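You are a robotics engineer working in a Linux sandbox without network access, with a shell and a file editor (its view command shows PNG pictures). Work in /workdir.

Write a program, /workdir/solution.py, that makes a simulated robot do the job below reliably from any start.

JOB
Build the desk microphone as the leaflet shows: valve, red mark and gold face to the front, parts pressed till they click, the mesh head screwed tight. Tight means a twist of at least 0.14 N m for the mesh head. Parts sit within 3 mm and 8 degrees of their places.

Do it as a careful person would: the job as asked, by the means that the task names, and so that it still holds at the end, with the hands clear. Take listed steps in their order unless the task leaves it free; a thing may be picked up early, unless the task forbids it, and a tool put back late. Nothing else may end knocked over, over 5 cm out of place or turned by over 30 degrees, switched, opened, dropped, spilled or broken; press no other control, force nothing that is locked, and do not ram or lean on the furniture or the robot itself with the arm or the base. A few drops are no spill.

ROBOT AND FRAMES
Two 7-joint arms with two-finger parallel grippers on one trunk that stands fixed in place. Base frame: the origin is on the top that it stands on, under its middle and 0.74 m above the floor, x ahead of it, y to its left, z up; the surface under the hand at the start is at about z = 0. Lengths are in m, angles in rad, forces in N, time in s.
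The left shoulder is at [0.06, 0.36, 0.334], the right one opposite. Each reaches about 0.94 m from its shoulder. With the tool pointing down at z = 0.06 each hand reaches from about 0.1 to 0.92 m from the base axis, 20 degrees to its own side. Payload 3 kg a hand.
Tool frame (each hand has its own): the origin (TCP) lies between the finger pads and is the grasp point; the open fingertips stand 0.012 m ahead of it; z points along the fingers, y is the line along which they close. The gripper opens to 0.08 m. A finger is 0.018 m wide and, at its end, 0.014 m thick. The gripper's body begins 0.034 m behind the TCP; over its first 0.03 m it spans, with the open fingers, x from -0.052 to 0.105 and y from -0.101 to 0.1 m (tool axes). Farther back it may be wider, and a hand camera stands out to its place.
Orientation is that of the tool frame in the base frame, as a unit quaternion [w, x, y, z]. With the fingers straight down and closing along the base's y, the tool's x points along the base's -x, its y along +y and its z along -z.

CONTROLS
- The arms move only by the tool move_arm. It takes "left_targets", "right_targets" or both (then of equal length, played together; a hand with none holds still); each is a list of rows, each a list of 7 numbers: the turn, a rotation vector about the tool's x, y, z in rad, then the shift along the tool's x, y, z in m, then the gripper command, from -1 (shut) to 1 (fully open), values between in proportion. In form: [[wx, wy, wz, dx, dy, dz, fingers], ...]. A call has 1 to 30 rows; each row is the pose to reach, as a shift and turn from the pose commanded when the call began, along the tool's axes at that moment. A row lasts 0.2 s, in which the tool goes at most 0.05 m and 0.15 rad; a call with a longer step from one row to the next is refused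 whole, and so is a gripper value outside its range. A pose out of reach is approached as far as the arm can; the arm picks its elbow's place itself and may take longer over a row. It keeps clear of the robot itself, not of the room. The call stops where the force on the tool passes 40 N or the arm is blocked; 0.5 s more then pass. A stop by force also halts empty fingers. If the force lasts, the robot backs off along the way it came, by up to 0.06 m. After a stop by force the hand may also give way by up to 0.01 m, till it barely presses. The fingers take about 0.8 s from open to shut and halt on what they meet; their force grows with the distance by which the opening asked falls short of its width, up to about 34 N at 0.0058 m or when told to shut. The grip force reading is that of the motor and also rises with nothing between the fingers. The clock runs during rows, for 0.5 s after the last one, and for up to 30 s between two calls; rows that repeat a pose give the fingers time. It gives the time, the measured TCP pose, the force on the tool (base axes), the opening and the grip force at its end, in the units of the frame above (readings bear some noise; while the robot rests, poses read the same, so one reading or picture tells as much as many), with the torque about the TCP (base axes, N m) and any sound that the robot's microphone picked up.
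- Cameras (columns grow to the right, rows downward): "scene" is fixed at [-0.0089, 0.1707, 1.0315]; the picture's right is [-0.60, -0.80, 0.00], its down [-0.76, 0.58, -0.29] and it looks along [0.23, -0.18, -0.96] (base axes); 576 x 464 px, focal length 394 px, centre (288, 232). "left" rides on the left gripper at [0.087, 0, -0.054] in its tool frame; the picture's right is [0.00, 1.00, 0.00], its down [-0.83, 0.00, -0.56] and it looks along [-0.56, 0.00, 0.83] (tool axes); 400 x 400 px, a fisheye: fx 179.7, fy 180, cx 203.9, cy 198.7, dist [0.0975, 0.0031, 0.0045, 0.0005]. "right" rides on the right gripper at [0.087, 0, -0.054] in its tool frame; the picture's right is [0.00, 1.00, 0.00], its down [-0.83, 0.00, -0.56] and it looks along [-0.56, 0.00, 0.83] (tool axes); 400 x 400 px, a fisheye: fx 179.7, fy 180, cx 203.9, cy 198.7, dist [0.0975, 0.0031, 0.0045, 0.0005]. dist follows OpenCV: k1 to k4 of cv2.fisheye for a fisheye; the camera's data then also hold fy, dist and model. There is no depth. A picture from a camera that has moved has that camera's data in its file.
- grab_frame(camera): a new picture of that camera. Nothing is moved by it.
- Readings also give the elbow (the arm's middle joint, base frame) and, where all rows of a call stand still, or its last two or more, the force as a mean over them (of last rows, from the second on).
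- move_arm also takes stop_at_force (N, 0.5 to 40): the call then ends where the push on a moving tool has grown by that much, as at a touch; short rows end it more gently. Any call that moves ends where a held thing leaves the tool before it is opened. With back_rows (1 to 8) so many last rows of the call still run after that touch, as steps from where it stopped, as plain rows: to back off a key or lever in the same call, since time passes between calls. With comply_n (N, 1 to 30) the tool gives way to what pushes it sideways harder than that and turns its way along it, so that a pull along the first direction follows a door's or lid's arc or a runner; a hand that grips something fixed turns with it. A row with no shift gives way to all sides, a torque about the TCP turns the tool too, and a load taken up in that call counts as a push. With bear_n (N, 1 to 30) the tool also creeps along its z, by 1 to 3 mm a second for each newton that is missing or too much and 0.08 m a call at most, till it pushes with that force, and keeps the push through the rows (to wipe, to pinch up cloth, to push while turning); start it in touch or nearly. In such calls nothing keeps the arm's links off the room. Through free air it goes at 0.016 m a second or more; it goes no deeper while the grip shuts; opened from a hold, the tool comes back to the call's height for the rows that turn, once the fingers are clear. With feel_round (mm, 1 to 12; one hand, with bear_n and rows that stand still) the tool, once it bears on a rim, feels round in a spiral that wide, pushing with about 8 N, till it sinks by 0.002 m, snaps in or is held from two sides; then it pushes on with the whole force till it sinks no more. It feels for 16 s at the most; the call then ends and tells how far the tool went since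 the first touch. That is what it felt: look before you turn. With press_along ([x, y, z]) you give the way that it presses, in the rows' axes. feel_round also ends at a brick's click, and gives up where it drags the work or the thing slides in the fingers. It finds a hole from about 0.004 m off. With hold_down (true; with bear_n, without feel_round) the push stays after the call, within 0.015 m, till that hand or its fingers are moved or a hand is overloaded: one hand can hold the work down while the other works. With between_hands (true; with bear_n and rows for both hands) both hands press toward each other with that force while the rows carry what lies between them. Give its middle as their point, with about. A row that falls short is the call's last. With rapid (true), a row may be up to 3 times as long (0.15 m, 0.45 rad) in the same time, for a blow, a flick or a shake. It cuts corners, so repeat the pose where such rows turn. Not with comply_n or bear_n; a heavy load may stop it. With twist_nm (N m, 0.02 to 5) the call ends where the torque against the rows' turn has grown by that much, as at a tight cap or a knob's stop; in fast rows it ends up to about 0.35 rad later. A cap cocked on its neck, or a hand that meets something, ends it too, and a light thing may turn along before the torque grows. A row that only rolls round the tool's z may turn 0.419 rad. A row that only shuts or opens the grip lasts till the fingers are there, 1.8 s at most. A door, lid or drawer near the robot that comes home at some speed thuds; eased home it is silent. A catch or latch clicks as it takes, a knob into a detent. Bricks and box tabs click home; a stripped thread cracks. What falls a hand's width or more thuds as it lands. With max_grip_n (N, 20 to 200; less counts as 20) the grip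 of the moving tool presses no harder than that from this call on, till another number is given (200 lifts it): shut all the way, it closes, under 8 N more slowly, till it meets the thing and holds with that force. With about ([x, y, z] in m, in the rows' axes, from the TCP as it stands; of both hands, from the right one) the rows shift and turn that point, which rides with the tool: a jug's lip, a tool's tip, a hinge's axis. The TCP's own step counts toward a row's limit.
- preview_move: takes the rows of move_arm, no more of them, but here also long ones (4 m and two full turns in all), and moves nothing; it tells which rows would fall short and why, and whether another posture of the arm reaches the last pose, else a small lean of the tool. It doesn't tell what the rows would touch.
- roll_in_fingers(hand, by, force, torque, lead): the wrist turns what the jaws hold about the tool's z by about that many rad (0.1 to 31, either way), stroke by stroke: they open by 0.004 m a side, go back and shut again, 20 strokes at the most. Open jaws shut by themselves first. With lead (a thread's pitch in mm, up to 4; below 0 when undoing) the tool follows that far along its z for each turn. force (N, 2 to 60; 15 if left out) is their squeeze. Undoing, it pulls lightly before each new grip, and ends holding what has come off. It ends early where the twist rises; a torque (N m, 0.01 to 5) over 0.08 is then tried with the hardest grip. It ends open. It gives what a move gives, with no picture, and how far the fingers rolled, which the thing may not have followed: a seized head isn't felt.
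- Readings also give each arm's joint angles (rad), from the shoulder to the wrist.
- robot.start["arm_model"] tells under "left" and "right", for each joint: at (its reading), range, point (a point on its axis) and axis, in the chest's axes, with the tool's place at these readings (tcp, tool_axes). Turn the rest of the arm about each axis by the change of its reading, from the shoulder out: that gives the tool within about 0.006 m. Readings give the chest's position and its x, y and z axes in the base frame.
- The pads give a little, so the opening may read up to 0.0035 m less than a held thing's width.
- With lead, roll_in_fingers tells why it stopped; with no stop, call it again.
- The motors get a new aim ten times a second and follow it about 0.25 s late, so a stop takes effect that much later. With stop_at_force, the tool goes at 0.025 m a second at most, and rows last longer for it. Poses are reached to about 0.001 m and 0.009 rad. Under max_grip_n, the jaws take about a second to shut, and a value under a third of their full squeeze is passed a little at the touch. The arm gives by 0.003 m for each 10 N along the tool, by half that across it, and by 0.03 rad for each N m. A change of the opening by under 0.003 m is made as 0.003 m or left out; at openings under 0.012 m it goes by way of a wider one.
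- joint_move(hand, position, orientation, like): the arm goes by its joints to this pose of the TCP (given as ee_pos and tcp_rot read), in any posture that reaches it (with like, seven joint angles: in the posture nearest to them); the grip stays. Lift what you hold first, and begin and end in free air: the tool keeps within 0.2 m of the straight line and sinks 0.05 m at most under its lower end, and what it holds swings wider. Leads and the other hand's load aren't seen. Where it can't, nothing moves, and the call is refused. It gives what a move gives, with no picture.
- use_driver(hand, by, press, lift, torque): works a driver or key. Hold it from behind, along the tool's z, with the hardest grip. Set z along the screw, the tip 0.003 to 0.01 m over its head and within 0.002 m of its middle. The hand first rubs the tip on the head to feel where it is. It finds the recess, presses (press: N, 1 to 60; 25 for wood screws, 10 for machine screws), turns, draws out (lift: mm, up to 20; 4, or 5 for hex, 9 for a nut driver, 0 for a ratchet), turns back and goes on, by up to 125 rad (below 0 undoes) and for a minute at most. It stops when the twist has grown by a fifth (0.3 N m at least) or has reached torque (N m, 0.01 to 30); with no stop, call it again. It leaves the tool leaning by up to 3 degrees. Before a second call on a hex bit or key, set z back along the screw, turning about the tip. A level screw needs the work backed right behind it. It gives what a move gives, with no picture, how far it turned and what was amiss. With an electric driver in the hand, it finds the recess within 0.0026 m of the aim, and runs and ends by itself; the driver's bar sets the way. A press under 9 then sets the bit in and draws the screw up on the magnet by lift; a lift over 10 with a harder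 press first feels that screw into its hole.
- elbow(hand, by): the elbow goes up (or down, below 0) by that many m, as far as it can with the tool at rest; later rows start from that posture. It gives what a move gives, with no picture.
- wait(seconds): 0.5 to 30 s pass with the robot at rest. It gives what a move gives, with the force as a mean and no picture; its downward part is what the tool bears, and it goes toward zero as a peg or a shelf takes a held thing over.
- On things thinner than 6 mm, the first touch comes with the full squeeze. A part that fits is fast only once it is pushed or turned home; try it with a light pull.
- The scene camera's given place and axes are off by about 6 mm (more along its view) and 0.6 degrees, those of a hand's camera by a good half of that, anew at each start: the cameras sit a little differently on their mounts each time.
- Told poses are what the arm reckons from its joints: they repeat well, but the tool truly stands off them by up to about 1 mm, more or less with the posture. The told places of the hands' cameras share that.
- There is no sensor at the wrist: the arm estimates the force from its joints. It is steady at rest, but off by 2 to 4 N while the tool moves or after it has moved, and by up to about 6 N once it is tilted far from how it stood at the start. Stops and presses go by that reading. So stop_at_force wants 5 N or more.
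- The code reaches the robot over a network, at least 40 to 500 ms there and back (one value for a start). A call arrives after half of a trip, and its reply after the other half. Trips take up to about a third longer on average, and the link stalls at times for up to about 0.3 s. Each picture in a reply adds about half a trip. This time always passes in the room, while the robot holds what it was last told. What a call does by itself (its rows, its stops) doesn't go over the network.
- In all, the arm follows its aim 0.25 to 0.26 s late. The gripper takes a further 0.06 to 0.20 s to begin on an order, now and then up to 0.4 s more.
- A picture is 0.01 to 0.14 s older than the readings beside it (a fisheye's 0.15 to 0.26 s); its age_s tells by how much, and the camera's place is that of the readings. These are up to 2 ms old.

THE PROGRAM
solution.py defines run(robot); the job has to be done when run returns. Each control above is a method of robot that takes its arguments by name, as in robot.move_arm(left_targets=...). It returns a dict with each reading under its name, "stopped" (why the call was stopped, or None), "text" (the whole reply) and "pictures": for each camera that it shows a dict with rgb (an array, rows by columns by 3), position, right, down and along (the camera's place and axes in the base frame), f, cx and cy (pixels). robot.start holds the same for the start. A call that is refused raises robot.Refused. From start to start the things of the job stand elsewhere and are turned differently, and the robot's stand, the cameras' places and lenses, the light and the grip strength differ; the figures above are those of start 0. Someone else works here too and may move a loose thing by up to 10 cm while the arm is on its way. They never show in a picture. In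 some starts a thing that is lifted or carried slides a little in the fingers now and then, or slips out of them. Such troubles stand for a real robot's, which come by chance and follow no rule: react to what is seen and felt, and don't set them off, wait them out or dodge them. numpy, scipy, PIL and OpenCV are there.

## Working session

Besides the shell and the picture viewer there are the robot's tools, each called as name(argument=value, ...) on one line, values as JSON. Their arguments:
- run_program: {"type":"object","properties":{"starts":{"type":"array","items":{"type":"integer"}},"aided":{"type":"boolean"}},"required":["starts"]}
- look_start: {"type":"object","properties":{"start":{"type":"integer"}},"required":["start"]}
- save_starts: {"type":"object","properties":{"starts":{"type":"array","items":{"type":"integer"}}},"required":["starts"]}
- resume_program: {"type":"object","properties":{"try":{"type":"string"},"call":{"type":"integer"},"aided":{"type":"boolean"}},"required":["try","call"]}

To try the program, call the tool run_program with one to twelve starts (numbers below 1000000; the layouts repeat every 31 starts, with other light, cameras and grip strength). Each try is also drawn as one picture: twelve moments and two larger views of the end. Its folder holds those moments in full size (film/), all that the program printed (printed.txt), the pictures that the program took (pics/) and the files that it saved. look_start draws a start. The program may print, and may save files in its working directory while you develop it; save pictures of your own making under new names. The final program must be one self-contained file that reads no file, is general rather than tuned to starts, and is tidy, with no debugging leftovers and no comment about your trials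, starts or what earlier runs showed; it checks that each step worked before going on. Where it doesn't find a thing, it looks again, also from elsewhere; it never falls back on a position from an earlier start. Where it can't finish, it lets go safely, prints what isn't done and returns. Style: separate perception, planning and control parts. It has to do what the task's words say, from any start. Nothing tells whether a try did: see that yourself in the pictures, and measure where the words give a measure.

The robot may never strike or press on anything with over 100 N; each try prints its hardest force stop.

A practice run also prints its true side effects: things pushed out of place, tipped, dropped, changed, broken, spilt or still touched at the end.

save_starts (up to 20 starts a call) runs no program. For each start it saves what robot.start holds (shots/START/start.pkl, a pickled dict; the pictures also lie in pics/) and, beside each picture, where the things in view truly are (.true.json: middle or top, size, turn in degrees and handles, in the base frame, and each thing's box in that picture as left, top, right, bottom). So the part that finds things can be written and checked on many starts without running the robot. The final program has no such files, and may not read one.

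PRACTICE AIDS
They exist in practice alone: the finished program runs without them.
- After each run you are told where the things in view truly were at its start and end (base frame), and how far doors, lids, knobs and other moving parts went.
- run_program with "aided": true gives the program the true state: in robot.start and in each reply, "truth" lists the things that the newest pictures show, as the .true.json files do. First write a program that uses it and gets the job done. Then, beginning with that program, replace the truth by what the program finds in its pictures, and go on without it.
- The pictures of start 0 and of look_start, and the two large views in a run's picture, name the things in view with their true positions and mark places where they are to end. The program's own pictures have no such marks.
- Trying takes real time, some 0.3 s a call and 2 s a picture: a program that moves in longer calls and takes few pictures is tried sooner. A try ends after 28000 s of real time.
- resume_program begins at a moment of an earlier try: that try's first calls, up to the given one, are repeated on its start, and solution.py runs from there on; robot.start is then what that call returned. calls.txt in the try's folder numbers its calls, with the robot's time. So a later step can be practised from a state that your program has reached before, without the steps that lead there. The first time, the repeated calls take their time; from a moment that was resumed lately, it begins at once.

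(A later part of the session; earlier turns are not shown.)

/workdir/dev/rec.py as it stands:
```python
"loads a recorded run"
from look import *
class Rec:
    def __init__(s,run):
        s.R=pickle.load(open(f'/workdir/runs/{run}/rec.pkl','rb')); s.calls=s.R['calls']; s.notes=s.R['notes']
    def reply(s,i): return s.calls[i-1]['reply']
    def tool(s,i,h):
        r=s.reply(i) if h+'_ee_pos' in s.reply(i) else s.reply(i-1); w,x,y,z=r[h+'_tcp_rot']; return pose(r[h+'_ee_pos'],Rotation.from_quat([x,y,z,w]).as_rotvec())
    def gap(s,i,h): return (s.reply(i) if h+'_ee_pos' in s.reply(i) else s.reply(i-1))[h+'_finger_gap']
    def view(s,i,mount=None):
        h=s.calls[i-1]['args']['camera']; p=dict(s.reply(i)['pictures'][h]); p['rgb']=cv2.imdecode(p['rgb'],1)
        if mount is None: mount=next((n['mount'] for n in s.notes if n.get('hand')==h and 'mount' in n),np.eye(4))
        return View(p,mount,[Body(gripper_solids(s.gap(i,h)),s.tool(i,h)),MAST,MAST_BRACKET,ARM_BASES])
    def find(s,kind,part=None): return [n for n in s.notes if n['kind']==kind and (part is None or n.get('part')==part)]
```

```bash
cd /workdir && cat src/4_planning.py
```

```text
# ======================================================================================
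# Planning
# ======================================================================================

# The right arm as (offset, rise, twist) for each joint; the left arm is its mirror image.
LINKS = ((0, 0.333, 0), (0, 0, -90), (0, 0.316, 90), (0.0825, 0, 90),
         (-0.0825, 0.384, -90), (0, 0, 90), (0.088, 0, 90))
JOINT_SIGNS = np.array([1, 1, 1, -1, 1, -1, 1])
JOINT_ZEROS = np.array([0, 0, 0, 0, 0, math.pi, math.pi / 4])
JOINT_RANGES = np.array([(-2.862, 2.862), (-1.728, 1.728), (-2.862, 2.862), (0.105, 3.037),
                         (-2.862, 2.862), (-0.576, 3.124), (-3.648, 2.077)])
JOINT_RESERVE = 0.1
ARM_BASE = pose((0.06, -0.36, 0.001))
FLANGE_TO_TOOL = pose((0, 0, 0.207), (0, 0, 0.75 * math.pi))
MIRROR = np.diag([1.0, -1.0, 1.0, 1.0])
TOOL = 8  # index of the tool among an arm's frames

# Balls (x, y, z, radius) that fill each link, in its frame.
LINK_BALLS = (
    ((0, 0, 50, 72), (-80, 0, 40, 70), (0, 0, 100, 62)),
    ((0, -70, 0, 60), (0, -30, 0, 60), (0, -20, -60, 60), (0, 0, -120, 58), (0, 0, -170, 56)),
    ((0, 0, 30, 60), (0, 0, 70, 60), (0, -60, 20, 60), (0, -120, 0, 58), (0, -170, 0, 56)),
    ((0, 0, -60, 55), (0, 0, -100, 57), (40, 20, -30, 55), (82, 60, 0, 52), (82, 20, 0, 55)),
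    ((0, 0, 20, 55), (0, 0, 60, 52), (-40, 30, 20, 55), (-82, 95, 0, 57), (-82, 60, 0, 55)),
    ((0, 40, 0, 50), (0, 80, 0, 50), (0, 0, -220, 57), (0, 40, -180, 45), (0, 70, -140, 35),
     (0, 85, -100, 33), (0, 90, -60, 35)),
    ((0, 0, 10, 50), (45, 0, 0, 45), (88, 35, 0, 47), (88, -10, 0, 47)),
    ((0, 0, 75, 46), (30, 30, 80, 25), (50, 50, 85, 20)),
)
GRIPPER_BALLS = (
    [(x, y, -46, 12) for x in (-9, 9) for y in range(-90, 91, 18)]
    + [(0, y, -76, 25) for y in (-77, -55, 55, 77)] + [(0, y, -80, 30) for y in (-26, 0, 26)]
    + [(-41, y, z, 12) for y in (-11, 11) for z in (-50, -68)]
    + [(88, 0, -58, 20), (62, 0, -72, 8), (44, 0, -79, 8)]
)

REST_POSTURE = np.array([0.6, -0.35, -0.6, 1.55, 0.0, 1.7, 0.0])  # high above the bench
EASY_POSTURE = np.array([0.9, 0.0, 0.0, 2.3, 0.0, 0.8, 0.0])
POSTURE_WEIGHTS = np.array([0.5, 0.5, 0.7, 0.1, 0.7, 0.2, 0.15])
AMPLE = 0.02  # more slack than this is no better
FAR = 0.04


def other_hand(hand):
    return HANDS[1 - HANDS.index(hand)]


def link_pose(index, angle):
    offset, rise, twist = LINKS[index]
    ct, st = math.cos(math.radians(twist)), math.sin(math.radians(twist))
    c, s, one = np.cos(angle), np.sin(angle), np.ones_like(angle)
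    rows = ((c, -s, 0 * one, offset * one), (s * ct, c * ct, -st * one, -rise * st * one),
            (s * st, c * st, ct * one, rise * ct * one), (0 * one, 0 * one, 0 * one, one))
    return np.stack([np.stack(row, -1) for row in rows], -2)


def arm_frames(hand, joints):
    """Poses of the base, the seven links and the tool, for one posture or many."""
    angles = np.asarray(joints) * JOINT_SIGNS + JOINT_ZEROS
    frames = [np.broadcast_to(ARM_BASE, angles.shape[:-1] + (4, 4))]
    for index in range(7):
        frames.append(frames[-1] @ link_pose(index, angles[..., index]))
    frames = np.stack(frames + [frames[-1] @ FLANGE_TO_TOOL], -3)
    if hand == "left":
        frames = MIRROR @ frames
        frames[..., TOOL, :, :] = frames[..., TOOL, :, :] @ MIRROR
    return frames


def postures(hand, tool, step=0.12):
    """Postures that reach a tool pose, on four branches for each angle of the last joint.

    The order is the same for every pose; rows that are out of reach hold NaN.
    """
    tool = MIRROR @ tool @ MIRROR if hand == "left" else tool
    low, high = JOINT_RANGES[:, 0] + JOINT_RESERVE, JOINT_RANGES[:, 1] - JOINT_RESERVE
    q7 = np.arange(low[6] + 0.01, high[6], step) + JOINT_ZEROS[6]
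    wrist = tool @ inverse(FLANGE_TO_TOOL) @ inverse(link_pose(6, q7))
    shoulder = ARM_BASE[:3, 3] + UP * LINKS[0][1]
    span = np.einsum("nji,nj->ni", wrist[:, :3, :3], shoulder - wrist[:, :3, 3])
    bend, upper, fore = LINKS[3][0], LINKS[2][1], LINKS[4][1]
    first, second = math.hypot(upper, bend), math.hypot(fore, bend)
    found = []
    with np.errstate(invalid="ignore"):
        q4 = (-math.atan2(bend, upper) - math.atan2(bend, fore)
              - np.arccos((length(span) ** 2 - first ** 2 - second ** 2) / (2 * first * second)))
        across = bend - bend * np.cos(q4) - upper * np.sin(q4)
        along = bend * np.sin(q4) - upper * np.cos(q4) - fore
        roll = np.arcsin(span[:, 2] / across)
        for q5 in (roll, math.pi - roll):
            q6 = np.arctan2(along, across * np.cos(q5)) - np.arctan2(span[:, 1], span[:, 0])
            lower = link_pose(3, q4) @ link_pose(4, q5) @ link_pose(5, q6)
            turn = wrist[:, :3, :3] @ lower[:, :3, :3].transpose(0, 2, 1)
            for sign in (1, -1):
                q1 = np.arctan2(sign * turn[:, 1, 2], sign * turn[:, 0, 2])
                q3 = np.arctan2(sign * turn[:, 2, 1], -sign * turn[:, 2, 0])
                found.append(np.stack([q1, sign * np.arccos(turn[:, 2, 2]), q3, q4, q5, q6, q7], 1))
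    middle = JOINT_RANGES.mean(1)
    joints = middle + wrapped((np.vstack(found) - JOINT_ZEROS) * JOINT_SIGNS - middle)
    joints[~((joints > low) & (joints < high)).all(1)] = np.nan
    return joints


def tool_balls(gap):
    """Balls (in metres) that fill the gripper, opened by gap."""
    side = gap / 2 / MM
    fingers = [(x, sign * (side + out), z, radius) for sign in (1, -1) for x, out, z, radius in
               ((-2, 7, 5, 7), (2, 7, 5, 7), (0, 8, -7, 9), (0, 14, -20, 11), (0, 14, -31, 12))]
    return np.array(GRIPPER_BALLS + fingers) * MM


def filling_balls(body):
    """Balls that fill a body's solids roughly, in the axes that its pose is given in."""
    balls = []
    for solid in body.solids:
        half = solid.extent
        radius = max(min(half), 3 * MM)
        steps = [np.linspace(-1, 1, math.ceil(max(h - radius, 0) / radius * 1.5) + 1) * max(h - radius, 0)
                 for h in half]
        centres = np.stack(np.meshgrid(*steps), -1).reshape(-1, 3)
        centres = centres[solid.distance(carried(solid.pose, centres)) < -0.8 * min(min(half), radius)]
        balls.append(np.column_stack([carried(body.pose @ solid.pose, centres), np.full(len(centres), radius)]))
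    return np.vstack(balls)


ARM_BALLS = np.array([ball for balls in LINK_BALLS for ball in balls]) * MM
BALL_LINKS = np.array([link for link, balls in enumerate(LINK_BALLS) for _ in balls])


def arm_centres(frames):
    local = np.column_stack([ARM_BALLS[:, :3], np.ones(len(ARM_BALLS))])
    return np.einsum("...kij,kj->...ki", frames[..., BALL_LINKS, :3, :], local)


def gap_between(centres, radii, other_centres, other_radii):
    """The least distance between two sets of balls, for each posture."""
    other_centres = np.broadcast_to(other_centres, centres.shape[:-2] + other_centres.shape[-2:])
    square = ((centres ** 2).sum(-1)[..., None] + (other_centres ** 2).sum(-1)[..., None, :]
              - 2 * centres @ np.swapaxes(other_centres, -1, -2))
    return (np.sqrt(np.maximum(square, 0)) - radii[:, None] - other_radii).min((-1, -2))


class Space:
    """What one arm has to keep clear of. Slack is the distance left beyond the safety margins."""

    def __init__(self, hand, obstacles, other_joints, gap, load=None):
        self.hand, self.obstacles = hand, obstacles
        self.bounds = np.array([body.bounds() for body in obstacles])
        self.tool = tool_balls(gap)
        self.load = np.zeros((0, 4)) if load is None else filling_balls(load)
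        frames = arm_frames(other_hand(hand), other_joints)
        other_tool = tool_balls(0.08)[::3]
        self.other_centres = np.vstack([arm_centres(frames), carried(frames[TOOL], other_tool[:, :3])])
        self.other_radii = np.concatenate([ARM_BALLS[:, 3], other_tool[:, 3] + 0.01])

    def distance(self, centres, radii):
        """The balls' least distance from the obstacles, for each posture; far ones are left out."""
        least = np.full(centres.shape[:-2], FAR)
        low, high = (centres - radii[:, None]).min((0, 1)), (centres + radii[:, None]).max((0, 1))
        near = length(np.maximum(np.maximum(self.bounds[:, 0] - high, low - self.bounds[:, 1]), 0)) < FAR
        for index in np.flatnonzero(near):
            least = np.minimum(least, (self.obstacles[index].distance(centres) - radii).min(-1))
        return least

    def tool_slack(self, tools):
        """Slack of the gripper and its load alone, for tool poses."""
        balls = np.vstack([self.tool, self.load])
        centres = np.einsum("nij,kj->nki", tools[:, :3, :3], balls[:, :3]) + tools[:, None, :3, 3]
        radii, body = balls[:, 3], slice(0, len(GRIPPER_BALLS))
        return np.min([self.distance(centres, radii) - 0.003,
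                       (centres[:, body, 2] - radii[body]).min(-1) - 0.004,
                       (MAST.distance(centres) - radii).min(-1) - 0.004,
                       (MAST_BRACKET.distance(centres) - radii).min(-1) + 0.001], 0)

    def arm_slack(self, joints):
        """Slack of the links against the room, and of the whole arm against the robot."""
        frames = arm_frames(self.hand, joints)
        centres, radii = arm_centres(frames), ARM_BALLS[:, 3]
        tools, balls = frames[:, TOOL], np.vstack([self.tool, self.load])
        gripper = np.einsum("nij,kj->nki", tools[:, :3, :3], balls[:, :3]) + tools[:, None, :3, 3]
        moving, outer, inner, fore = BALL_LINKS >= 3, BALL_LINKS >= 5, BALL_LINKS <= 2, BALL_LINKS == 5
        return np.min([
            self.distance(centres[:, moving], radii[moving]) - 0.015,
            (centres[:, moving, 2] - radii[moving]).min(-1) - 0.02,
            (MAST.distance(centres[:, moving]) - radii[moving]).min(-1) - 0.008,
            (MAST_BRACKET.distance(centres[:, moving]) - radii[moving]).min(-1) - 0.004,
            gap_between(centres[:, moving], radii[moving], self.other_centres, self.other_radii) - 0.012,
            gap_between(gripper, balls[:, 3], self.other_centres, self.other_radii) - 0.012,
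            gap_between(centres[:, outer], radii[outer], centres[:, inner], radii[inner]) - 0.012,
            gap_between(gripper, balls[:, 3], centres[:, inner], radii[inner]) - 0.012,
            gap_between(gripper, balls[:, 3], centres[:, fore], radii[fore]) - 0.002], 0)

    def slack(self, joints):
        joints = np.atleast_2d(joints)
        tools = arm_frames(self.hand, joints)[:, TOOL]
        slack = np.minimum(self.arm_slack(joints), self.tool_slack(tools))
        balls = np.vstack([self.tool, self.load])
        lowest = (tools[:, 2, :3] @ balls[:, :3].T + tools[:, 2, 3:] - balls[:, 3]).min(-1)
        return np.minimum(slack, lowest - 0.01)

    def stroke(self, tools, near=None):
        """The best posture to begin a straight move through tool poses: (cost, slack, posture)."""
        joints = np.stack([postures(self.hand, tool) for tool in tools])
        smooth = np.abs(np.diff(joints, axis=0)).max((0, 2), initial=0) < 0.5
        joints = joints[:, smooth & ~np.isnan(joints).any((0, 2))]
        if not joints.shape[1]:
            return math.inf, -math.inf, None
        slack = self.arm_slack(joints.reshape(-1, 7)).reshape(joints.shape[:2]).min(0)
        reserve = np.minimum(joints - JOINT_RANGES[:, 0], JOINT_RANGES[:, 1] - joints).min((0, 2))
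        cost = (slack_cost(slack) + 0.25 * np.abs(joints[0] - EASY_POSTURE) @ POSTURE_WEIGHTS
                + 2 * np.maximum(0.35 - reserve, 0))
        if near is not None:
            cost += 0.1 * np.abs(joints[0] - near).sum(1)
        best = cost.argmin()
        return cost[best], slack[best], joints[0, best]

    def passable(self, start, goal, least):
        count = max(2, math.ceil(np.abs(goal - start).max() / 0.03))
        line = start + np.linspace(0, 1, count + 1)[:, None] * (goal - start)
        from_ends = np.minimum(np.abs(line - start).max(1), np.abs(line - goal).max(1))
        return bool((self.slack(line) >= least + np.minimum(0.04 * from_ends, 0.008)).all())

    def route(self, start, goal):
        """Postures that lead from start to goal by straight joint moves, or None."""
        least = min(0.0, *self.slack([start, goal])) - 0.001
        if self.passable(start, goal, least):
            return [goal]
        random = np.random.default_rng(0)
        trees = [[(start, None)], [(goal, None)]]
        low, high = JOINT_RANGES[:, 0] + JOINT_RESERVE, JOINT_RANGES[:, 1] - JOINT_RESERVE
        for attempt in range(400):
            grown, facing = trees[attempt % 2], trees[1 - attempt % 2]
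            if attempt < 16:
                aim = self.lifted(grown[0][0], 0.04 * (1 + attempt // 2))
            else:
                aim = grown[random.integers(len(grown))][0] + random.normal(0, random.uniform(0.1, 0.6), 7)
            if aim is None or self.slack(aim := np.clip(aim, low, high))[0] < 0.005:
                continue
            parent = min(grown, key=lambda node: length(node[0] - aim))
            if not self.passable(parent[0], aim, least):
                continue
            grown.append((aim, parent))
            for partner in sorted(facing, key=lambda node: length(node[0] - aim))[:2]:
                if self.passable(aim, partner[0], least):
                    ends = (grown[-1], partner) if attempt % 2 == 0 else (partner, grown[-1])
                    return self.shortened(lineage(ends[0])[::-1] + lineage(ends[1]), least)[1:]
        return None

    def lifted(self, joints, height):
        """The nearest posture that has the tool so much higher."""
        options = postures(self.hand, raised(arm_frames(self.hand, joints)[TOOL], height), 0.04)
        options = options[~np.isnan(options).any(1)]
        return options[length(options - joints).argmin()] if len(options) else None

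    def shortened(self, path, least):
        short = [0]
        while short[-1] < len(path) - 1:
            here = short[-1]
            short.append(next((k for k in range(len(path) - 1, here + 1, -1)
                               if self.passable(path[here], path[k], least)), here + 1))
        return [path[k] for k in short]


def lineage(node):
    return [node[0]] + (lineage(node[1]) if node[1] else [])


def slack_cost(slack):
    shortfall = np.maximum(AMPLE - slack, 0) / AMPLE
    return 2 * shortfall ** 2 + np.where(slack < 0, 10 * shortfall, 0)


def direct_legs(hand, start, goal):
    """Splits a straight joint move into legs on which the tool stays near its own straight line."""
    share = np.linspace(0, 1, 13)[:, None]
    track = arm_frames(hand, start + share * (goal - start))[:, TOOL, :3, 3]
    bow = length(track - track[0] - share * (track[-1] - track[0])).max()
    sag = min(track[0, 2], track[-1, 2]) - track[:, 2].min()
    if bow < 0.12 and sag < 0.03:
        return [goal]
    middle = (start + goal) / 2
    return direct_legs(hand, start, middle) + direct_legs(hand, middle, goal)


def tool_pose(position, yaw, pitch=0.0):
    """Fingers down, the camera trailing the heading yaw; pitch swings the fingers toward that heading."""
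    return pose(position, (0, 0, yaw)) @ pose(turn=(0, math.pi - pitch, 0))


def look_pose(target, distance, heading, tilt, ahead):
    """The tool pose from which the camera sees a target. Angles are in degrees.

    The line of sight has that heading and that tilt from straight down; it lies ahead of the fingers' direction.
    """
    heading, tilt, ahead = np.radians([heading, tilt, ahead])
    tool = tool_pose((0, 0, 0), heading, tilt - ahead)
    sight = tool_pose((0, 0, 0), heading, tilt)[:3, 2]
    return pose(target - distance * sight - carried(tool, CAMERA[:3, 3])) @ tool


PITCHES = tuple(math.radians(angle) for angle in (0, 10, -10, 20, -20, 30, -30, -40))
LOOK_HEIGHT = 0.105  # at this height the fingers pass over every loose part


@dataclass
class Stroke:
    """A straight way down: from a posture at some height to the tool pose low."""
    low: np.ndarray
    height: float
    posture: np.ndarray
    cost: float
    slack: float


def pick_opening(part):
    return min(0.08, (part.width + 16) * MM)


def release_opening(part):
    return min(0.08, (part.width + 10) * MM)


def grip_pose(part, heading, pitch):
    """The tool in the part's frame. A leaning finger is raised so that its tip gets no lower."""
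    dip = 12 * math.cos(pitch) + 9 * abs(math.sin(pitch)) - 12
    return tool_pose(np.array(part.grip) * MM + UP * max(dip, 0) * MM, math.radians(heading), pitch)


def best_stroke(space, low, height, near=None):
    tools = np.array([raised(low, height * share) for share in (1, 0.66, 0.33, 0)])
    tool_slack = space.tool_slack(tools).min()
    if tool_slack < -0.003:
        return Stroke(low, height, None, math.inf, tool_slack)
    cost, arm_slack, posture = space.stroke(tools[[0, 3]] if height < 0.1 else tools, near)
    if arm_slack < -0.003:
        return Stroke(low, height, None, math.inf, arm_slack)
    return Stroke(low, height, posture, cost + float(slack_cost(tool_slack)), min(tool_slack, arm_slack))


@dataclass
class Transfer:
    """How a hand takes a part and sets it down."""
    hand: str
    take: Stroke
    set: Stroke
    cost: float


def plan_transfer(part, source, target, source_space, target_space, bound=math.inf):
    """The best way for one hand to take a part at source and set it at target, if it costs less than bound."""
    best = None
    for pitch in PITCHES:
        grips = [grip_pose(part, heading, pitch) for heading in part.headings]
        rise = max(0.05, LOOK_HEIGHT - (source @ grips[0])[2, 3])
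        takes = [best_stroke(source_space, source @ grip, rise) for grip in grips]
        if min(take.cost for take in takes) + 3 * pitch ** 2 >= bound:
            continue
        sets = [best_stroke(target_space, target @ grip, part.entry * MM + 0.025) for grip in grips]
        for take, set_down in zip(takes, sets) if part.keyed else itertools.product(takes, sets):
            if take.cost + set_down.cost < bound:
                cost = take.cost + set_down.cost + 3 * pitch ** 2 + 0.08 * np.abs(take.posture - set_down.posture).sum()
                if cost < bound:
                    best, bound = Transfer(source_space.hand, take, set_down, cost), cost
    return best
```

```bash
cd /workdir && cat src/5_control.py src/6_job.py; cat dev/build.py dev/hooks.py
```

```text
# ======================================================================================
# Control
# ======================================================================================

REFUSED = "the robot refused the move"


class Trouble(Exception):
    """A step went wrong in a way that calls for a fresh look and another try."""


class Rig:
    """The robot and its latest readings."""

    def __init__(self, robot):
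        self.robot, self.readings = robot, robot.start
        self.clicks = 0  # latches heard to take, less those heard to come loose
        self.arms = {hand: Arm(self, hand) for hand in HANDS}

    def call(self, control, **arguments):
        self.readings = getattr(self.robot, control)(**arguments)
        sounds = " ".join(line for line in self.readings["text"].splitlines() if line.startswith("heard"))
        self.clicks += sounds.count("snap") - sounds.count("pop")
        return self.readings

    def picture(self, camera):
        self.call("wait", seconds=0.5)
        return self.robot.grab_frame(camera=camera)["pictures"][camera]


class Arm:
    """One arm. aim is the tool pose last commanded, which the robot holds to within its friction."""

    def __init__(self, rig, hand):
        self.rig, self.hand = rig, hand
        self.aim, self.opening = self.tool, self.gap
        self.mount = np.eye(4)  # takes the camera's told pose to its true one
        self.load = None        # the held body, in the tool's frame

    def reading(self, name):
        return self.rig.readings[f"{self.hand}_{name}"]

    @property
    def tool(self):
        w, x, y, z = self.reading("tcp_rot")
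        return pose(self.reading("ee_pos"), Rotation.from_quat([x, y, z, w]).as_rotvec())

    @property
    def joints(self):
        return np.array(self.reading("joint angles"))

    @property
    def gap(self):
        return self.reading("finger_gap")

    @property
    def force(self):
        return np.array(self.reading("wrist_force"))

    def row(self, tool):
        change = inverse(self.aim) @ tool
        fingers = min(1.0, max(-1.0, self.opening / 0.04 - 1))
        return [*map(float, turn_of(change)), *map(float, change[:3, 3]), fingers]

    def play(self, tools, **options):
        """Runs one call through tool poses. Returns why it stopped, or None."""
        reply = self.rig.call("move_arm", **{f"{self.hand}_targets": [self.row(t) for t in tools]}, **options)
        self.aim = self.tool if reply["stopped"] else tools[-1]
        return reply["stopped"]

    def move(self, goal, speed=0.15, dwell=0, **options):
        """Moves the tool straight to a pose. Returns why it stopped, or None."""
        start = self.aim
        shift, turn = goal[:3, 3] - start[:3, 3], turn_of(goal @ inverse(start))
        count = max(1, math.ceil(length(shift) / (0.2 * speed)), math.ceil(length(turn) / 0.12))
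        tools = [nudged(start, np.concatenate([shift, turn]) * k / count) for k in range(1, count + 1)]
        tools += [goal] * dwell
        for first in range(0, len(tools), 30):
            if stopped := self.play(tools[first:first + 30], **options):
                return stopped
        return None

    def fingers(self, opening, **options):
        self.opening = opening
        return self.play([self.aim], **options)

    def bear(self, force, rows=5, **options):
        """Presses straight down with a force, the aim following the tool. Returns why it stopped, or None."""
        stopped = self.play([self.aim] * rows, bear_n=force, press_along=(-self.aim[2, :3]).tolist(), **options)
        self.aim = self.tool
        return stopped

    def swing(self, joints):
        """Moves by the joints to a posture. Returns why it stopped, or None."""
        tool = arm_frames(self.hand, joints)[TOOL]
        x, y, z, w = Rotation.from_matrix(tool[:3, :3]).as_quat().tolist()
        try:
            reply = self.rig.call("joint_move", hand=self.hand, position=tool[:3, 3].tolist(),
                                  orientation=[w, x, y, z], like=np.asarray(joints).tolist())
        except self.rig.robot.Refused:
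            note('refused', hand=self.hand, start=self.joints, goal=joints, other=self.rig.arms[other_hand(self.hand)].joints)  #DEV
            return REFUSED
        self.aim = self.tool if reply["stopped"] else tool
        return reply["stopped"]

    def follow(self, path):
        """Moves through postures. Returns why it stopped, or None."""
        for goal in path:
            for leg in direct_legs(self.hand, self.joints, goal):
                stopped = self.swing(leg)
                if stopped == REFUSED:
                    steps = np.linspace(self.joints, leg, 5)[1:]
                    stopped = next(filter(None, map(self.swing, steps)), None)
                if stopped:
                    return stopped
        return None

    def look(self, blockers=()):
        """A fresh view from this hand's camera."""
        picture = self.rig.picture(self.hand)
        gripper = Body(gripper_solids(self.gap), self.tool)
        return View(picture, self.mount, [gripper, MAST, MAST_BRACKET, ARM_BASES, *blockers])
# ======================================================================================
# The job
# ======================================================================================

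LOOSE_PARTS = [SLEEVE, HEAD, PLATE, RING, FRAME, CAN, *KNOBS]
SURE = 0.6  # a fit with this much support is taken for the thing

# Stand-ins for what has not been found yet.
UNSEEN_PARTS = Body([Block(250, -50, 0, 85, 440, 880)])
UNSEEN_LEAFLET = Body([Block(560, 0, 0, 266, 380, 1200)])
UNSEEN_RACK = Body([Block(315, -400, 0, 180, 60, 220), *(solid.moved(standing(0.315, -0.255)) for solid in ROOM)])

OVERVIEWS = [{"right": (0.24, -0.22), "left": (0.24, 0.18)}, {"right": (0.27, -0.32), "left": (0.27, 0.02)}]
CALIBRATION_LOOKS = ((0.19, 0, 25, 20), (0.19, 70, 25, 25), (0.17, 140, 20, 15), (0.23, 70, 10, 5),
                     (0.17, -30, 35, 30), (0.2, 105, 15, 15), (0.2, 35, 30, 10), (0.22, -60, 20, 20))
SEARCH_SPOTS = [np.array([x, y, 0.02]) for x in (0.16, 0.34) for y in (0.22, -0.04, -0.3)]
PRESS_FORCES = (11, 15, 18, 21, 24, 27)
HEAD_TORQUE = 0.3
HEAD_PITCH = 1.5


class Bench:
    """What is known of the things on the bench."""

    def __init__(self):
        self.places, self.fitted, self.held = {}, [], None

    def seat(self, part):
        return self.places[FOOT] @ pose(np.array(part.seat) * MM)

    def move(self, thing, place):
        """Notes a thing's new place; the foot takes the fitted parts along."""
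        if thing is FOOT:
            for part in self.fitted:
                self.places[part] = place @ inverse(self.places[FOOT]) @ self.places[part]
        self.places[thing] = place

    def missing(self):
        return [part for part in STEPS if part not in self.places and part is not self.held]

    def bodies(self, *without):
        return [thing.at(place) for thing, place in self.places.items() if thing not in without]

    def obstacles_known(self, *without):
        room = Body(ROOM, self.places[RACK]) if RACK in self.places else UNSEEN_RACK
        return self.bodies(*without) + [Body([solid], room.pose) for solid in room.solids]

    def obstacles(self, *without):
        return self.obstacles_known(*without) + [UNSEEN_LEAFLET] * (LEAFLET not in self.places) + [UNSEEN_PARTS] * bool(self.missing())


class Job:
    def __init__(self, robot):
        self.rig, self.bench = Rig(robot), Bench()
        self.arms = self.rig.arms
        self.clicks_due = 0

    # ---- getting about

    def space(self, arm, without=(), gap=None, other_joints=None):
        other_joints = self.arms[other_hand(arm.hand)].joints if other_joints is None else other_joints
        return Space(arm.hand, self.bench.obstacles(*without), other_joints,
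                     arm.opening if gap is None else gap, arm.load)

    def travel(self, arm, posture):
        path = self.space(arm).route(arm.joints, posture)
        if path is None:
            raise Trouble(f"the {arm.hand} arm has no clear way")
        if stopped := arm.follow(path):
            raise Trouble(f"the {arm.hand} arm stopped on its way: {stopped}")

    def rest(self, arm):
        if np.abs(arm.joints - REST_POSTURE).max() > 0.1:
            self.travel(arm, REST_POSTURE)

    def take_turn(self, arm):
        """Clears the bench for one arm."""
        self.rest(self.arms[other_hand(arm.hand)])

    def reach(self, arm, tool):
        """Goes to a tool pose if it is clear. Returns whether it got there."""
        stroke = best_stroke(self.space(arm), tool, 0, arm.joints)
        if stroke.slack < 0:
            return False
        try:
            self.travel(arm, stroke.posture)
        except Trouble as trouble:
            print(trouble)
            return False
        return True

    # ---- finding things

    def survey(self):
        self.find_landmarks()
        views = [view for arm in self.arms.values() for view in self.calibrate(arm)]
        views += [View(view.picture, self.arms[hand].mount, view.blockers) for hand, view in self.overviews]
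        if rack := search_rack(views, [self.fixed_bodies()[0]]):
            self.note_rack(rack.pose)
            log('rack', rack.pose, rack.support)  #DEV
        for view in views:
            view.blockers += self.bench.bodies(RACK, *STEPS)
        for part in LOOSE_PARTS:
            self.locate(part, views)

    def fixed_bodies(self):
        return [MAST, MAST_BRACKET, ARM_BASES]

    def note_rack(self, place):
        self.bench.move(RACK, place)
        for part in STEPS:
            if part.slot:
                self.bench.move(part, in_slot(part, place))

    def find_landmarks(self):
        """Finds the foot, the leaflet and the rack from high above the bench."""
        self.overviews = []
        for spots in OVERVIEWS:
            for hand, spot in spots.items():
                if self.reach(self.arms[hand], tool_pose((*spot, 0.31), 0)):
                    self.overviews.append((hand, self.arms[hand].look()))
            views = [view for _, view in self.overviews]
            foot, rack = search(views, FOOT, self.fixed_bodies()), search_rack(views, self.fixed_bodies())
            leaflets = colour_peaks(views, LEAFLET, self.fixed_bodies(), 1)
            log('landmarks', *[x for f in (foot, rack) if f for x in (f.pose, f.support)], *(leaflets[0] if leaflets else ()))  #DEV
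            if foot and rack and leaflets and min(foot.support, rack.support) > 0.4:
                self.bench.move(FOOT, foot.pose)
                self.bench.move(LEAFLET, leaflets[0][1])
                return self.note_rack(rack.pose)
        raise Trouble("the foot, the rack or the leaflet is not to be seen")

    def calibrate(self, arm):
        """Measures how a hand's camera sits on its mount, from looks at the foot. Returns those views."""
        self.take_turn(arm)
        foot, views = self.bench.places[FOOT], []
        side = -1 if arm.hand == "left" else 1
        for distance, heading, tilt, ahead in CALIBRATION_LOOKS:
            if len(views) < 5 and self.reach(arm, look_pose(carried(foot, UP * 0.028), distance, side * heading, tilt, ahead)):
                views.append(arm.look())
        loose_mount = freedom(4 * MM, 4 * MM, 4 * MM, 0.007, 0.007, 0.007)
        for solids, reaches in ((FOOT.solids[:1], (12, 8, 6, 4, 3)), (FOOT.solids, (3, 2, 1.5, 1.5))):
            found = fit(views, Body(solids, foot), freedom(4 * MM, 4 * MM, yaw=0.03), loose_mount, reaches)
            foot, arm.mount = found.pose, arm.mount @ found.mount
            views = [View(view.picture, arm.mount, view.blockers) for view in views]
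        log('calibrated', arm.hand, arm.mount, 'foot', foot, found.support, len(views))  #DEV
        if len(views) < 4 or found.support < 0.8:
            raise Trouble(f"the {arm.hand} camera's views of the foot do not agree")
        self.bench.move(FOOT, foot)
        return views

    def peek(self, target, earlier=()):
        """A view of a point from near above, away from where the earlier views were taken; None if out of reach."""
        options = []
        for arm in self.arms.values():
            space = self.space(arm, other_joints=REST_POSTURE)
            for heading, (tilt, ahead) in itertools.product(range(0, 360, 45), ((15, 15), (35, 20))):
                tool = look_pose(target, 0.2, heading, tilt, ahead)
                stroke = best_stroke(space, tool, 0, arm.joints)
                eye = carried(tool, CAMERA[:3, 3])
                repeats = sum(length(view.eye - eye) < 0.08 for view in earlier)
                if stroke.slack >= 0 and not any(body.hides(target[None], eye, 0.01)[0] for body in self.fixed_bodies()):
                    options.append((stroke.cost + 2 * repeats, arm, tool))
        for _, arm, tool in sorted(options, key=lambda option: option[0])[:3]:
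            self.take_turn(arm)
            if self.reach(arm, tool):
                return arm.look()
        return None

    def locate(self, thing, views):
        """Finds a standing thing in the views, adding more views until it is sure."""
        spots = list(SEARCH_SPOTS)
        for attempt in range(2 * len(spots)):
            found = search(views, thing, self.fixed_bodies() + self.bench.obstacles_known(thing)) if views else None
            log('locate', thing.name, *((found.pose, found.support, found.colour) if found else ()))  #DEV
            if found and found.support >= SURE:
                return self.bench.move(thing, found.pose)
            target = carried(found.pose, UP * 0.03) if found and attempt % 2 == 0 else spots[attempt // 2]
            if view := self.peek(target, views):
                views.append(view)
        raise Trouble(f"the {thing.name} is not to be seen")

    def check_things(self, view, target):
        """Notes which of the nearby things someone has moved. Raises Trouble if any was."""
        moved = []
        for thing, place in list(self.bench.places.items()):
            standing_free = thing is FOOT or thing in LOOSE_PARTS and thing not in self.bench.fitted
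            if not standing_free or length(place[:3, 3] - view.eye) > 0.3:
                continue
            clear = view.behind(self.bench.bodies(thing))
            found = fit([clear], thing.at(place), freedom(2 * MM, 2 * MM, yaw=0.03 * thing.keyed))
            in_sight = clear.sees(np.mean(thing.at(place).bounds(), 0)[None] * [1, 1, 1])[0] and found.count >= 20
            if thing is target or found.support < 0.5 and in_sight: log('   check', thing.name, found.pose, found.support, found.count)  #DEV
            if found.support >= 0.5 and thing is target:
                self.bench.move(thing, found.pose)
            elif found.support < 0.35 and in_sight or thing is target:
                moved.append(thing)
        for thing in moved:
            self.relocate(thing, view)
        if moved:
            raise Trouble("moved: " + ", ".join(thing.name for thing in moved))

    def relocate(self, thing, view):
        found = search([view], thing, self.fixed_bodies() + self.bench.obstacles_known(thing))
        log('relocate', thing.name, *((found.pose, found.support, found.colour) if found else ()))  #DEV
        if found and found.support >= SURE:
            self.bench.move(thing, found.pose)
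        elif thing is not FOOT:
            del self.bench.places[thing]

    # ---- handling one part

    def plan(self, part):
        best = None
        for arm in self.arms.values():
            spaces = (self.space(arm, (), pick_opening(part), REST_POSTURE),
                      self.space(arm, (part,), release_opening(part), REST_POSTURE))
            bound = best.cost if best else math.inf
            best = plan_transfer(part, self.bench.places[part], self.bench.seat(part), *spaces, bound) or best
        if best is None:
            raise Trouble(f"neither hand can get at the {part.name}")
        log('plan', part.name, best.hand, 'cost', float(best.cost), 'pitch %.0f' % -math.degrees(math.asin(best.take.low[2, 0])), best.take.posture.round(1), best.set.posture.round(1), 'slack %.0f %.0f' % (best.take.slack * 1000, best.set.slack * 1000))  #DEV
        return best

    def see_standing(self, arm, part):
        """Where the part stands, by a fresh look."""
        view = arm.look()
        note('standing', part=part.name, hand=arm.hand, mount=arm.mount, place=self.bench.places[part])  #DEV
        self.check_things(view, part)
        if part.slot:
            place = self.bench.places[part]
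            free = freedom(1.5 * MM, 1.5 * MM, pitch=0.04 if part is BOARD else 0.005, axes=place)
            found = fit([view.behind(self.bench.bodies(part))], part.at(place), free)
            log('   racked', found.pose, found.support, found.count)  #DEV
            if found.support < 0.4:
                raise Trouble(f"the {part.name} is not in the rack")
            return upright(found.pose, 6 * MM)
        return self.bench.places[part]

    def fetch(self, part):
        """Picks a part up. Returns the plan for setting it down."""
        for lost in self.bench.missing():
            self.locate(lost, [])
        plan = self.plan(part)
        arm = self.arms[plan.hand]
        grip = inverse(self.bench.places[part]) @ plan.take.low
        self.take_turn(arm)
        arm.fingers(pick_opening(part))
        self.travel(arm, plan.take.posture)
        low = self.see_standing(arm, part) @ grip
        try:
            if arm.move(raised(low, 0.03), 0.08) or arm.move(low, 0.025, stop_at_force=10):
                raise Trouble(f"the fingers met something at the {part.name}")
            place = self.see_standing(arm, part)
            log('at grip', inverse(place @ grip) @ arm.tool)  #DEV
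            if length((place @ grip - arm.tool)[:2, 3]) > 1 * MM:
                arm.move(pose((place @ grip - arm.tool)[:3, 3]) @ arm.aim, 0.02)
            held = inverse(arm.tool) @ place
            held[1, 3] -= carried(held, np.array(part.grip) * MM)[1]
            arm.fingers(0, max_grip_n=200)
            log('gripped', 'gap %.1f' % (arm.gap * 1000), arm.reading('finger_force'), arm.force, held)  #DEV
            if not self.grips(arm, part):
                raise Trouble(f"the fingers missed the {part.name}")
        except Trouble:
            arm.fingers(pick_opening(part))
            arm.move(raised(arm.aim, plan.take.height), 0.08)
            raise
        arm.load, self.bench.held = part.at(held), part
        del self.bench.places[part]
        arm.move(raised(low, 0.02), 0.04) or arm.move(raised(low, plan.take.height), 0.1)
        return plan

    def grips(self, arm, part):
        return max(0.5, part.width - 6) < arm.gap / MM < part.width + 2

    def see_load(self, arm, part, view):
        """Checks that the part is still held, and where it sits in the fingers."""
        if not self.grips(arm, part):
            raise Trouble(f"the {part.name} slipped out")
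        free = freedom(1.5 * MM, 0.5 * MM, 1 * MM, 0.003, 0.015, 0.003, axes=arm.tool)
        found = fit([view], part.at(arm.tool @ arm.load.pose), free)
        held = inverse(arm.tool) @ found.pose
        log('   load', inverse(arm.load.pose) @ held, found.support, found.count)  #DEV
        note('load', part=part.name, hand=arm.hand, mount=arm.mount, held=arm.load.pose, fit=held)  #DEV

    def align(self, arm, part, planned):
        """The tool pose at which the held part is home, by a fresh look at the part and the foot."""
        view = arm.look()
        self.see_load(arm, part, view)
        self.check_things(view.behind([part.at(arm.tool @ arm.load.pose)]), FOOT)
        seat = self.bench.seat(part)
        if not part.keyed:
            seat = standing(*seat[:2, 3], yaw_of(planned @ arm.load.pose), seat[2, 3])
        return seat @ inverse(arm.load.pose)

    def insert(self, arm, part, home):
        """Lowers the held part into its place and presses it home."""
        def height():
            return arm.tool[2, 3] - home[2, 3]

        if part.entry > 20:
            arm.move(raised(home, 0.008), 0.015, stop_at_force=6)
        for _ in range(3):
            if not arm.rig.readings["stopped"] or _:
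                arm.move(raised(arm.aim, home[2, 3] - arm.aim[2, 3] - 0.005), 0.008, stop_at_force=6)
            log('touch %.1f' % (height() * 1000), arm.force, (arm.tool - home)[:2, 3] * 1000)  #DEV
            if height() < 3.5 * MM:
                break
            arm.bear(9, 1, feel_round=3)
            log('felt %.1f' % (height() * 1000), arm.force, (arm.tool - home)[:2, 3] * 1000)  #DEV
        if height() > 3.5 * MM:
            raise Trouble(f"the {part.name} does not go in")
        due = self.clicks_due + part.clicks
        for force in PRESS_FORCES:
            if self.rig.clicks >= due and (part.clicks or part is HEAD or force > 15):
                break
            arm.bear(force, comply_n=3)
            log('bear %d %.1f' % (force, height() * 1000), arm.force, (arm.tool - home)[:2, 3] * 1000)  #DEV
        if self.rig.clicks < due:
            raise Trouble(f"the {part.name} does not click")
        self.clicks_due = due

    def set_in(self, part, plan):
        arm = self.arms[plan.hand]
        self.travel(arm, plan.set.posture)
        home = self.align(arm, part, plan.set.low)
        arm.move(raised(home, part.entry * MM + 0.004), 0.05)
        home = self.align(arm, part, home)
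        arm.move(raised(home, part.entry * MM + 0.003), 0.02)
        log('before', inverse(raised(home, part.entry * MM + 0.003)) @ arm.tool)  #DEV
        self.insert(arm, part, home)
        arm.fingers(release_opening(part))
        self.bench.places[part] = home @ arm.load.pose
        self.bench.fitted.append(part)
        arm.load = self.bench.held = None
        arm.move(raised(arm.aim, plan.set.height + 0.01), 0.08)
        view = arm.look()  #DEV
        found = fit([view.behind(self.bench.bodies(part))], part.at(self.bench.places[part]), freedom(.001, .001, .002, yaw=0.03 * part.keyed))  #DEV
        log('after', inverse(self.bench.seat(part)) @ found.pose, found.support, found.count)  #DEV
        note('after', part=part.name, hand=arm.hand, mount=arm.mount, place=self.bench.places[part])  #DEV

    def install(self, part):
        for _ in range(5):
            try:
                plan = self.fetch(part)
                break
            except Trouble as trouble:
                print(trouble)
                log('TROUBLE', trouble)  #DEV
        else:
            raise Trouble(f"the {part.name} could not be picked up")
        self.set_in(part, plan)

    def tighten(self):
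        """Screws the head down until it resists."""
        top = self.bench.places[HEAD][:3, 3] + UP * 0.047
        options = [(best_stroke(self.space(arm, (), release_opening(HEAD), REST_POSTURE), tool_pose(top, yaw), 0.04), arm)
                   for arm in self.arms.values() for yaw in np.radians(ANY_SIDE)]
        stroke, arm = min(options, key=lambda option: option[0].cost)
        log('tighten', arm.hand, stroke.posture.round(1), float(stroke.slack * 1000))  #DEV
        self.take_turn(arm)
        arm.fingers(0.07)
        self.travel(arm, stroke.posture)
        self.check_things(arm.look(), FOOT)
        low = stroke.low.copy()
        low[:2, 3] = self.bench.seat(HEAD)[:2, 3]
        arm.move(low, 0.025, stop_at_force=10)
        turned = 0
        for _ in range(8):
            reply = self.rig.call("roll_in_fingers", hand=arm.hand, by=8, force=15, torque=HEAD_TORQUE, lead=HEAD_PITCH)
            turned += reply["fingers rolled"]
            log('rolled', float(turned), arm.tool, arm.joints.round(1))  #DEV
            if reply["stopped"] and reply["fingers rolled"] < 0.3:
                break
        arm.aim = arm.tool
        arm.fingers(0.07)
        arm.move(raised(arm.aim, 0.05), 0.08)

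    def build(self):
        self.survey()
        for part in STEPS:
            log('-----', part.name)  #DEV
            self.install(part)
            if part is HEAD:
                self.tighten()
        for arm in self.arms.values():
            self.rest(arm)


def run(robot):
    job = Job(robot)
    try:
        job.build()
        print("The microphone is built.")
    except Trouble as trouble:
        log('GAVE UP', trouble)  #DEV
        print(f"Gave up: {trouble}")
"build.py [dev|final]: dev/lib.py always; solution.py with or without the development lines"
import glob, sys
text = "\n\n".join(open(f).read().strip("\n") + "\n" for f in sorted(glob.glob('/workdir/src/*.py')))
open('/workdir/dev/lib.py', 'w').write(text + open('/workdir/dev/hooks.py').read())
final = "".join(l for l in text.splitlines(True) if not l.rstrip().endswith("#DEV"))
if sys.argv[1:] == ['final']:
    open('/workdir/solution.py', 'w').write(final)
elif sys.argv[1:] == ['dev']:
    open('/workdir/solution.py', 'w').write(text + open('/workdir/dev/hooks.py').read())
print(final.count("\n"), "lines")


# ---- development only: recorder and log
import pickle as _pickle, time as _time, traceback as _tb
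_REC = dict(calls=[], notes=[], log=[]); _TRUTH = {}
def ps(T): return '%s %s' % ((T[:3, 3] * 1000).round(1), np.degrees(turn_of(T)).round(1))
def log(*a):
    t = _REC['calls'][-1]['reply'].get('time', 0) if _REC['calls'] and _REC['calls'][-1].get('reply') else 0
    _REC['log'].append('%3d %4.0f ' % (len(_REC['calls']), t or 0) + ' '.join(ps(x) if np.shape(x) == (4, 4) else '%.2f' % x if isinstance(x, float) else str(x) for x in a))
def note(kind, **k): _REC['notes'].append(dict(kind=kind, call=len(_REC['calls']), **k))
def _pack(reply):
    r = dict(reply); r['pictures'] = {c: {**p, 'rgb': cv2.imencode('.png', np.asarray(p['rgb']))[1]} for c, p in (r.get('pictures') or {}).items()}
    return r
class _Proxy:
    def __init__(s, robot): s._r = robot; s.start = robot.start; s.Refused = robot.Refused; _REC['start'] = _pack(robot.start)
    def __getattr__(s, name):
        def call(**a):
            e = dict(name=name, args=a); _REC['calls'].append(e)
            try: r = getattr(s._r, name)(**a)
            except s.Refused as x:
                e['refused'] = str(x); log('REFUSED', name, x); raise
            e['reply'] = _pack(r)
            extra = [l[:150] for l in r['text'].split('\n') if l.startswith(('heard', 'the ', 'fingers rolled'))]
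            if r.get('stopped'): extra.append('stop: ' + r['stopped'][:90])
            if extra: log('   ~', name, *extra)
            return r
        return call
_run = run
def run(robot):
    np.set_printoptions(precision=3, suppress=True, linewidth=170); t = _time.time()
    try: _run(_Proxy(robot))
    except Exception:
        log(_tb.format_exc()); print(_tb.format_exc()[-600:])
    finally:
        log('real %.0f s, cpu %.0f s' % (_time.time() - t, _time.process_time()))
        _pickle.dump(_REC, open('rec.pkl', 'wb')); open('log.txt', 'w').write('\n'.join(_REC['log']) + '\n')
```

```bash
cd /workdir && cat dev/hx.py | head -230; cat dev/f4.py; ls dev runs | head -120; nproc; free -g
```

```text
import sys; sys.path.insert(0,'/workdir/dev')
from exp import *
class H:
    def __init__(s,robot):
        s.robot=robot; s.rig=Rig(robot); s.a=s.rig.arms['right']; s.a.opening=0; s.z0=0.1856
    def rep(s,tag,truth=False):
        r=s.rig.readings; a=s.a; t=''
        if truth:
            g=s.robot.grab_frame(camera='right'); t=' '.join('%s %d/%d/%d'%(x['name'][-5:],x['yaw'],x['foot_top_z'][0]*1000,x['tilt']) for x in g['truth'] if x['name'] in('mesh head','head plate','gold capsule'))
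        print('%-8s'%tag,(a.tool[:3,3]*1000).round(1),a.force,r['right_moment'],'%.1f'%(a.gap*1000),r.get('heard',''),(r['stopped'] or '')[-40:],r.get('fingers rolled',''),t)
    def place(s):
        a=s.a; a.move(raised(a.aim,s.z0+0.004-a.aim[2,3]),0.02); a.move(raised(a.aim,-0.004),0.004); s.rep('placed',1)
    def listen(s):
        call=s.rig.call
        def c(control,**a):
            r=call(control,**a)
            if r.get('heard'): s.rep('  *'+s.tag,1)
            return r
        s.tag=''; s.rig.call=c
    def upright(s,turn=0,dz=0):
        s.tag='open'; s.a.fingers(0.066); s.a.move(tool_pose(s.a.tool[:3,3]+UP*dz,yaw_of(s.a.tool)+math.pi)@pose(turn=(0,0,turn)),0.02)
    def roll(s,by,force,lead=2.0,torque=0.3):
        s.tag='roll'; r=s.rig.call('roll_in_fingers',hand='right',by=by,force=force,torque=torque,lead=lead); s.a.aim=s.a.tool; s.a.opening=s.a.gap; s.rep('roll%d'%force,1); return r
    def pull(s,d=0.003):
        a=s.a; s.tag='pshut'; a.fingers(0,max_grip_n=20); s.tag='pull'; z=a.tool[2,3]; a.move(raised(a.aim,d),0.004); s.rep('pull %.1f'%((a.tool[2,3]-z)*1000),1); s.tag='pdown'; a.move(raised(a.aim,-d),0.004); s.tag='popen'; a.fingers(0.066)
    def relatch(s):
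        a=s.a; s.tag='r-open'; a.fingers(0.066); s.rig.call('wait',seconds=0.5)
        if s.rig.clicks<0:
            T=a.aim; a.move(raised(T,0.034),0.05); a.fingers(0); s.tag='r-press'; a.move(raised(T,0.022),0.01,stop_at_force=6)
            for f in (12,18,22,26):
                if s.rig.clicks<0: a.bear(f)
            s.rep('relatch%d'%f,1); a.move(raised(T,0.034),0.05); a.fingers(0.066); a.move(T,0.05)
        return s.rig.clicks>=0
    def where(s,tag):
        a=s.a; a.mount=pose((0.2e-3,1.2e-3,1.5e-3),np.radians([-0.5,-0.4,-0.1])); v=a.look(); ax=np.array([0.2431,-0.0671])
        hd=HEAD.at(standing(*ax,0,s.hz)); sl=SLEEVE.at(standing(*ax,0,0.056)); pl=PLATE.at(standing(*ax,-0.4,0.120))
        f=fit([v],hd,freedom(.002,.002,.002)); 
        g=fit([v.behind([HEAD.at(f.pose)])],Body(sl.solids+[x.moved(inverse(sl.pose)@pl.pose) for x in pl.solids[:1]],sl.pose),freedom(.002,.002))
        t=' '.join('%s %d/%s/%d'%(x['name'][-5:],x['yaw'],x['foot_top_z'][0]*1000,x['tilt']) for x in s.robot.grab_frame(camera='right')['truth'] if x['name'] in('mesh head','head plate'))
        print('%-8s'%tag,'head',(f.pose[:3,3]*1000).round(1),'%.2f'%f.support,'body',(g.pose[:2,3]*1000).round(1),'%.2f/%d'%(g.support,g.count),'tool',(a.tool[:3,3]*1000).round(1),t)
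    hz=0.1397
    def drop(s,dx,dy,dz=0.002):
        a=s.a; s.tag='drop'; T=a.aim.copy(); T[:3,3]=(0.2428+dx,-0.0666+dy,s.z0+dz); a.move(raised(T,0.003),0.02); a.move(T,0.01); s.rep('over'); a.fingers(0.066); s.rep('dropped')
    def spin(s,by):
        a=s.a; T=a.aim@pose(turn=(0,0,by)); q=a.joints.copy(); q[6]+=by*s.sign
        x,y,z,w=Rotation.from_matrix(T[:3,:3]).as_quat().tolist(); t=s.rig.readings['time']
        r=s.rig.call('joint_move',hand='right',position=T[:3,3].tolist(),orientation=[w,x,y,z],like=q.tolist()); a.aim=T; s.dt=r['time']-t
    sign=1
from rec import *
import glob,os
out=[]
for run in sorted(os.path.basename(os.path.dirname(f)) for f in glob.glob('../runs/01[46]*/rec.pkl')):
    R=Rec(run); idx=[i+1 for i,c in enumerate(R.calls) if c['name']=='grab_frame']
    cal=[l for l in R.R['log'] if 'calibrated' in l]
    for l in cal:
        h=l.split()[3]; n=int(l.split()[0]); k=int(l.split()[-1]); I=[i for i in idx if i<=n][-k:]
        nums=[float(x) for x in re.findall(r'-?\d+\.\d*',l)] if (re:=__import__('re')) else 0
        mount=pose(np.array(nums[:3])*MM,np.radians(nums[3:6])); foot=standing(nums[6]*MM,nums[7]*MM,math.radians(nums[11]))
        V=[R.view(i,mount) for i in I]; marks=[(View(v.picture,mount),Body(finger_pads(R.gap(i,h)),R.tool(i,h))) for v,i in zip(V,I)]
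        loose=freedom(4*MM,4*MM,4*MM,0.007,0.007,0.007)
        f=fit(V,FOOT.at(foot),freedom(4*MM,4*MM,yaw=0.03),loose,(4,3,2,1.5,1.5),marks); T=R.tool(I[0],h)
        d=(inverse(T)@V[0].pose@f.mount@inverse(V[0].pose)@T)[:3,3]*1000; m=mount@f.mount
        out.append(np.r_[f.mount[:3,3]*1000,np.degrees(turn_of(f.mount)),d,m[:3,3]*1000,np.degrees(turn_of(m)),f.support,nums[12]])
out=np.array(out); np.set_printoptions(precision=2); print(len(out)); print(out.mean(0)); print(out.std(0)); print(out.min(0)); print(out.max(0))
dev:
D14.pkl
D15.pkl
E009.pkl
__pycache__
a.txt
b.txt
body.py
build.py
c1.py
c2.py
c3.py
cam.py
count
d1.py
d2.py
d3.py
d4.py
d5.py
d6.py
d7.py
d8.py
d9.py
e_head.py
e_head2.py
e_prev.py
exp.py
f1.py
f2.py
f3.py
f4.py
fit0.py
geo.py
hooks.py
hx.py
kin.py
lib.py
look.py
m.png
m2.png
par.pkl
par2.pkl
plan0.py
r.py
rec.py
rig.py
s1.py
s2.py
sheet.py
solution_016.py
t1.py
t2.py
t3.py
t4.py
t5.py
t6.py
t7.py
t8.py
t9.py
v1.py
v2.py

runs:
003_start3
004_start3
005_start3
006_start3
007_start3
008_start9
009_start9
010_start9
011_start9
012_start9
013_start9
014_start31
014_start35
014_start36
014_start37
014_start39
014_start42
014_start46
014_start48
014_start52
014_start54
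014_start56
014_start58
015_start37
015_start54
016_start33
016_start40
017_start33
018_start33
019_start33
020_start33
021_start33
022_start33
023_start33
024_start33
025_start33
026_start33
027_start33
028_start33
029_start33
030_start33
031_start33
032_start33
033_start33
034_start33
035_start33
036_start33
037_start33
038_start33
039_start33
040_start33
041_start33
042_start33
043_start33
2
               total        used        free      shared  buff/cache   available
Mem:               3           0           3           0           0           3
Swap:              0           0           0
```

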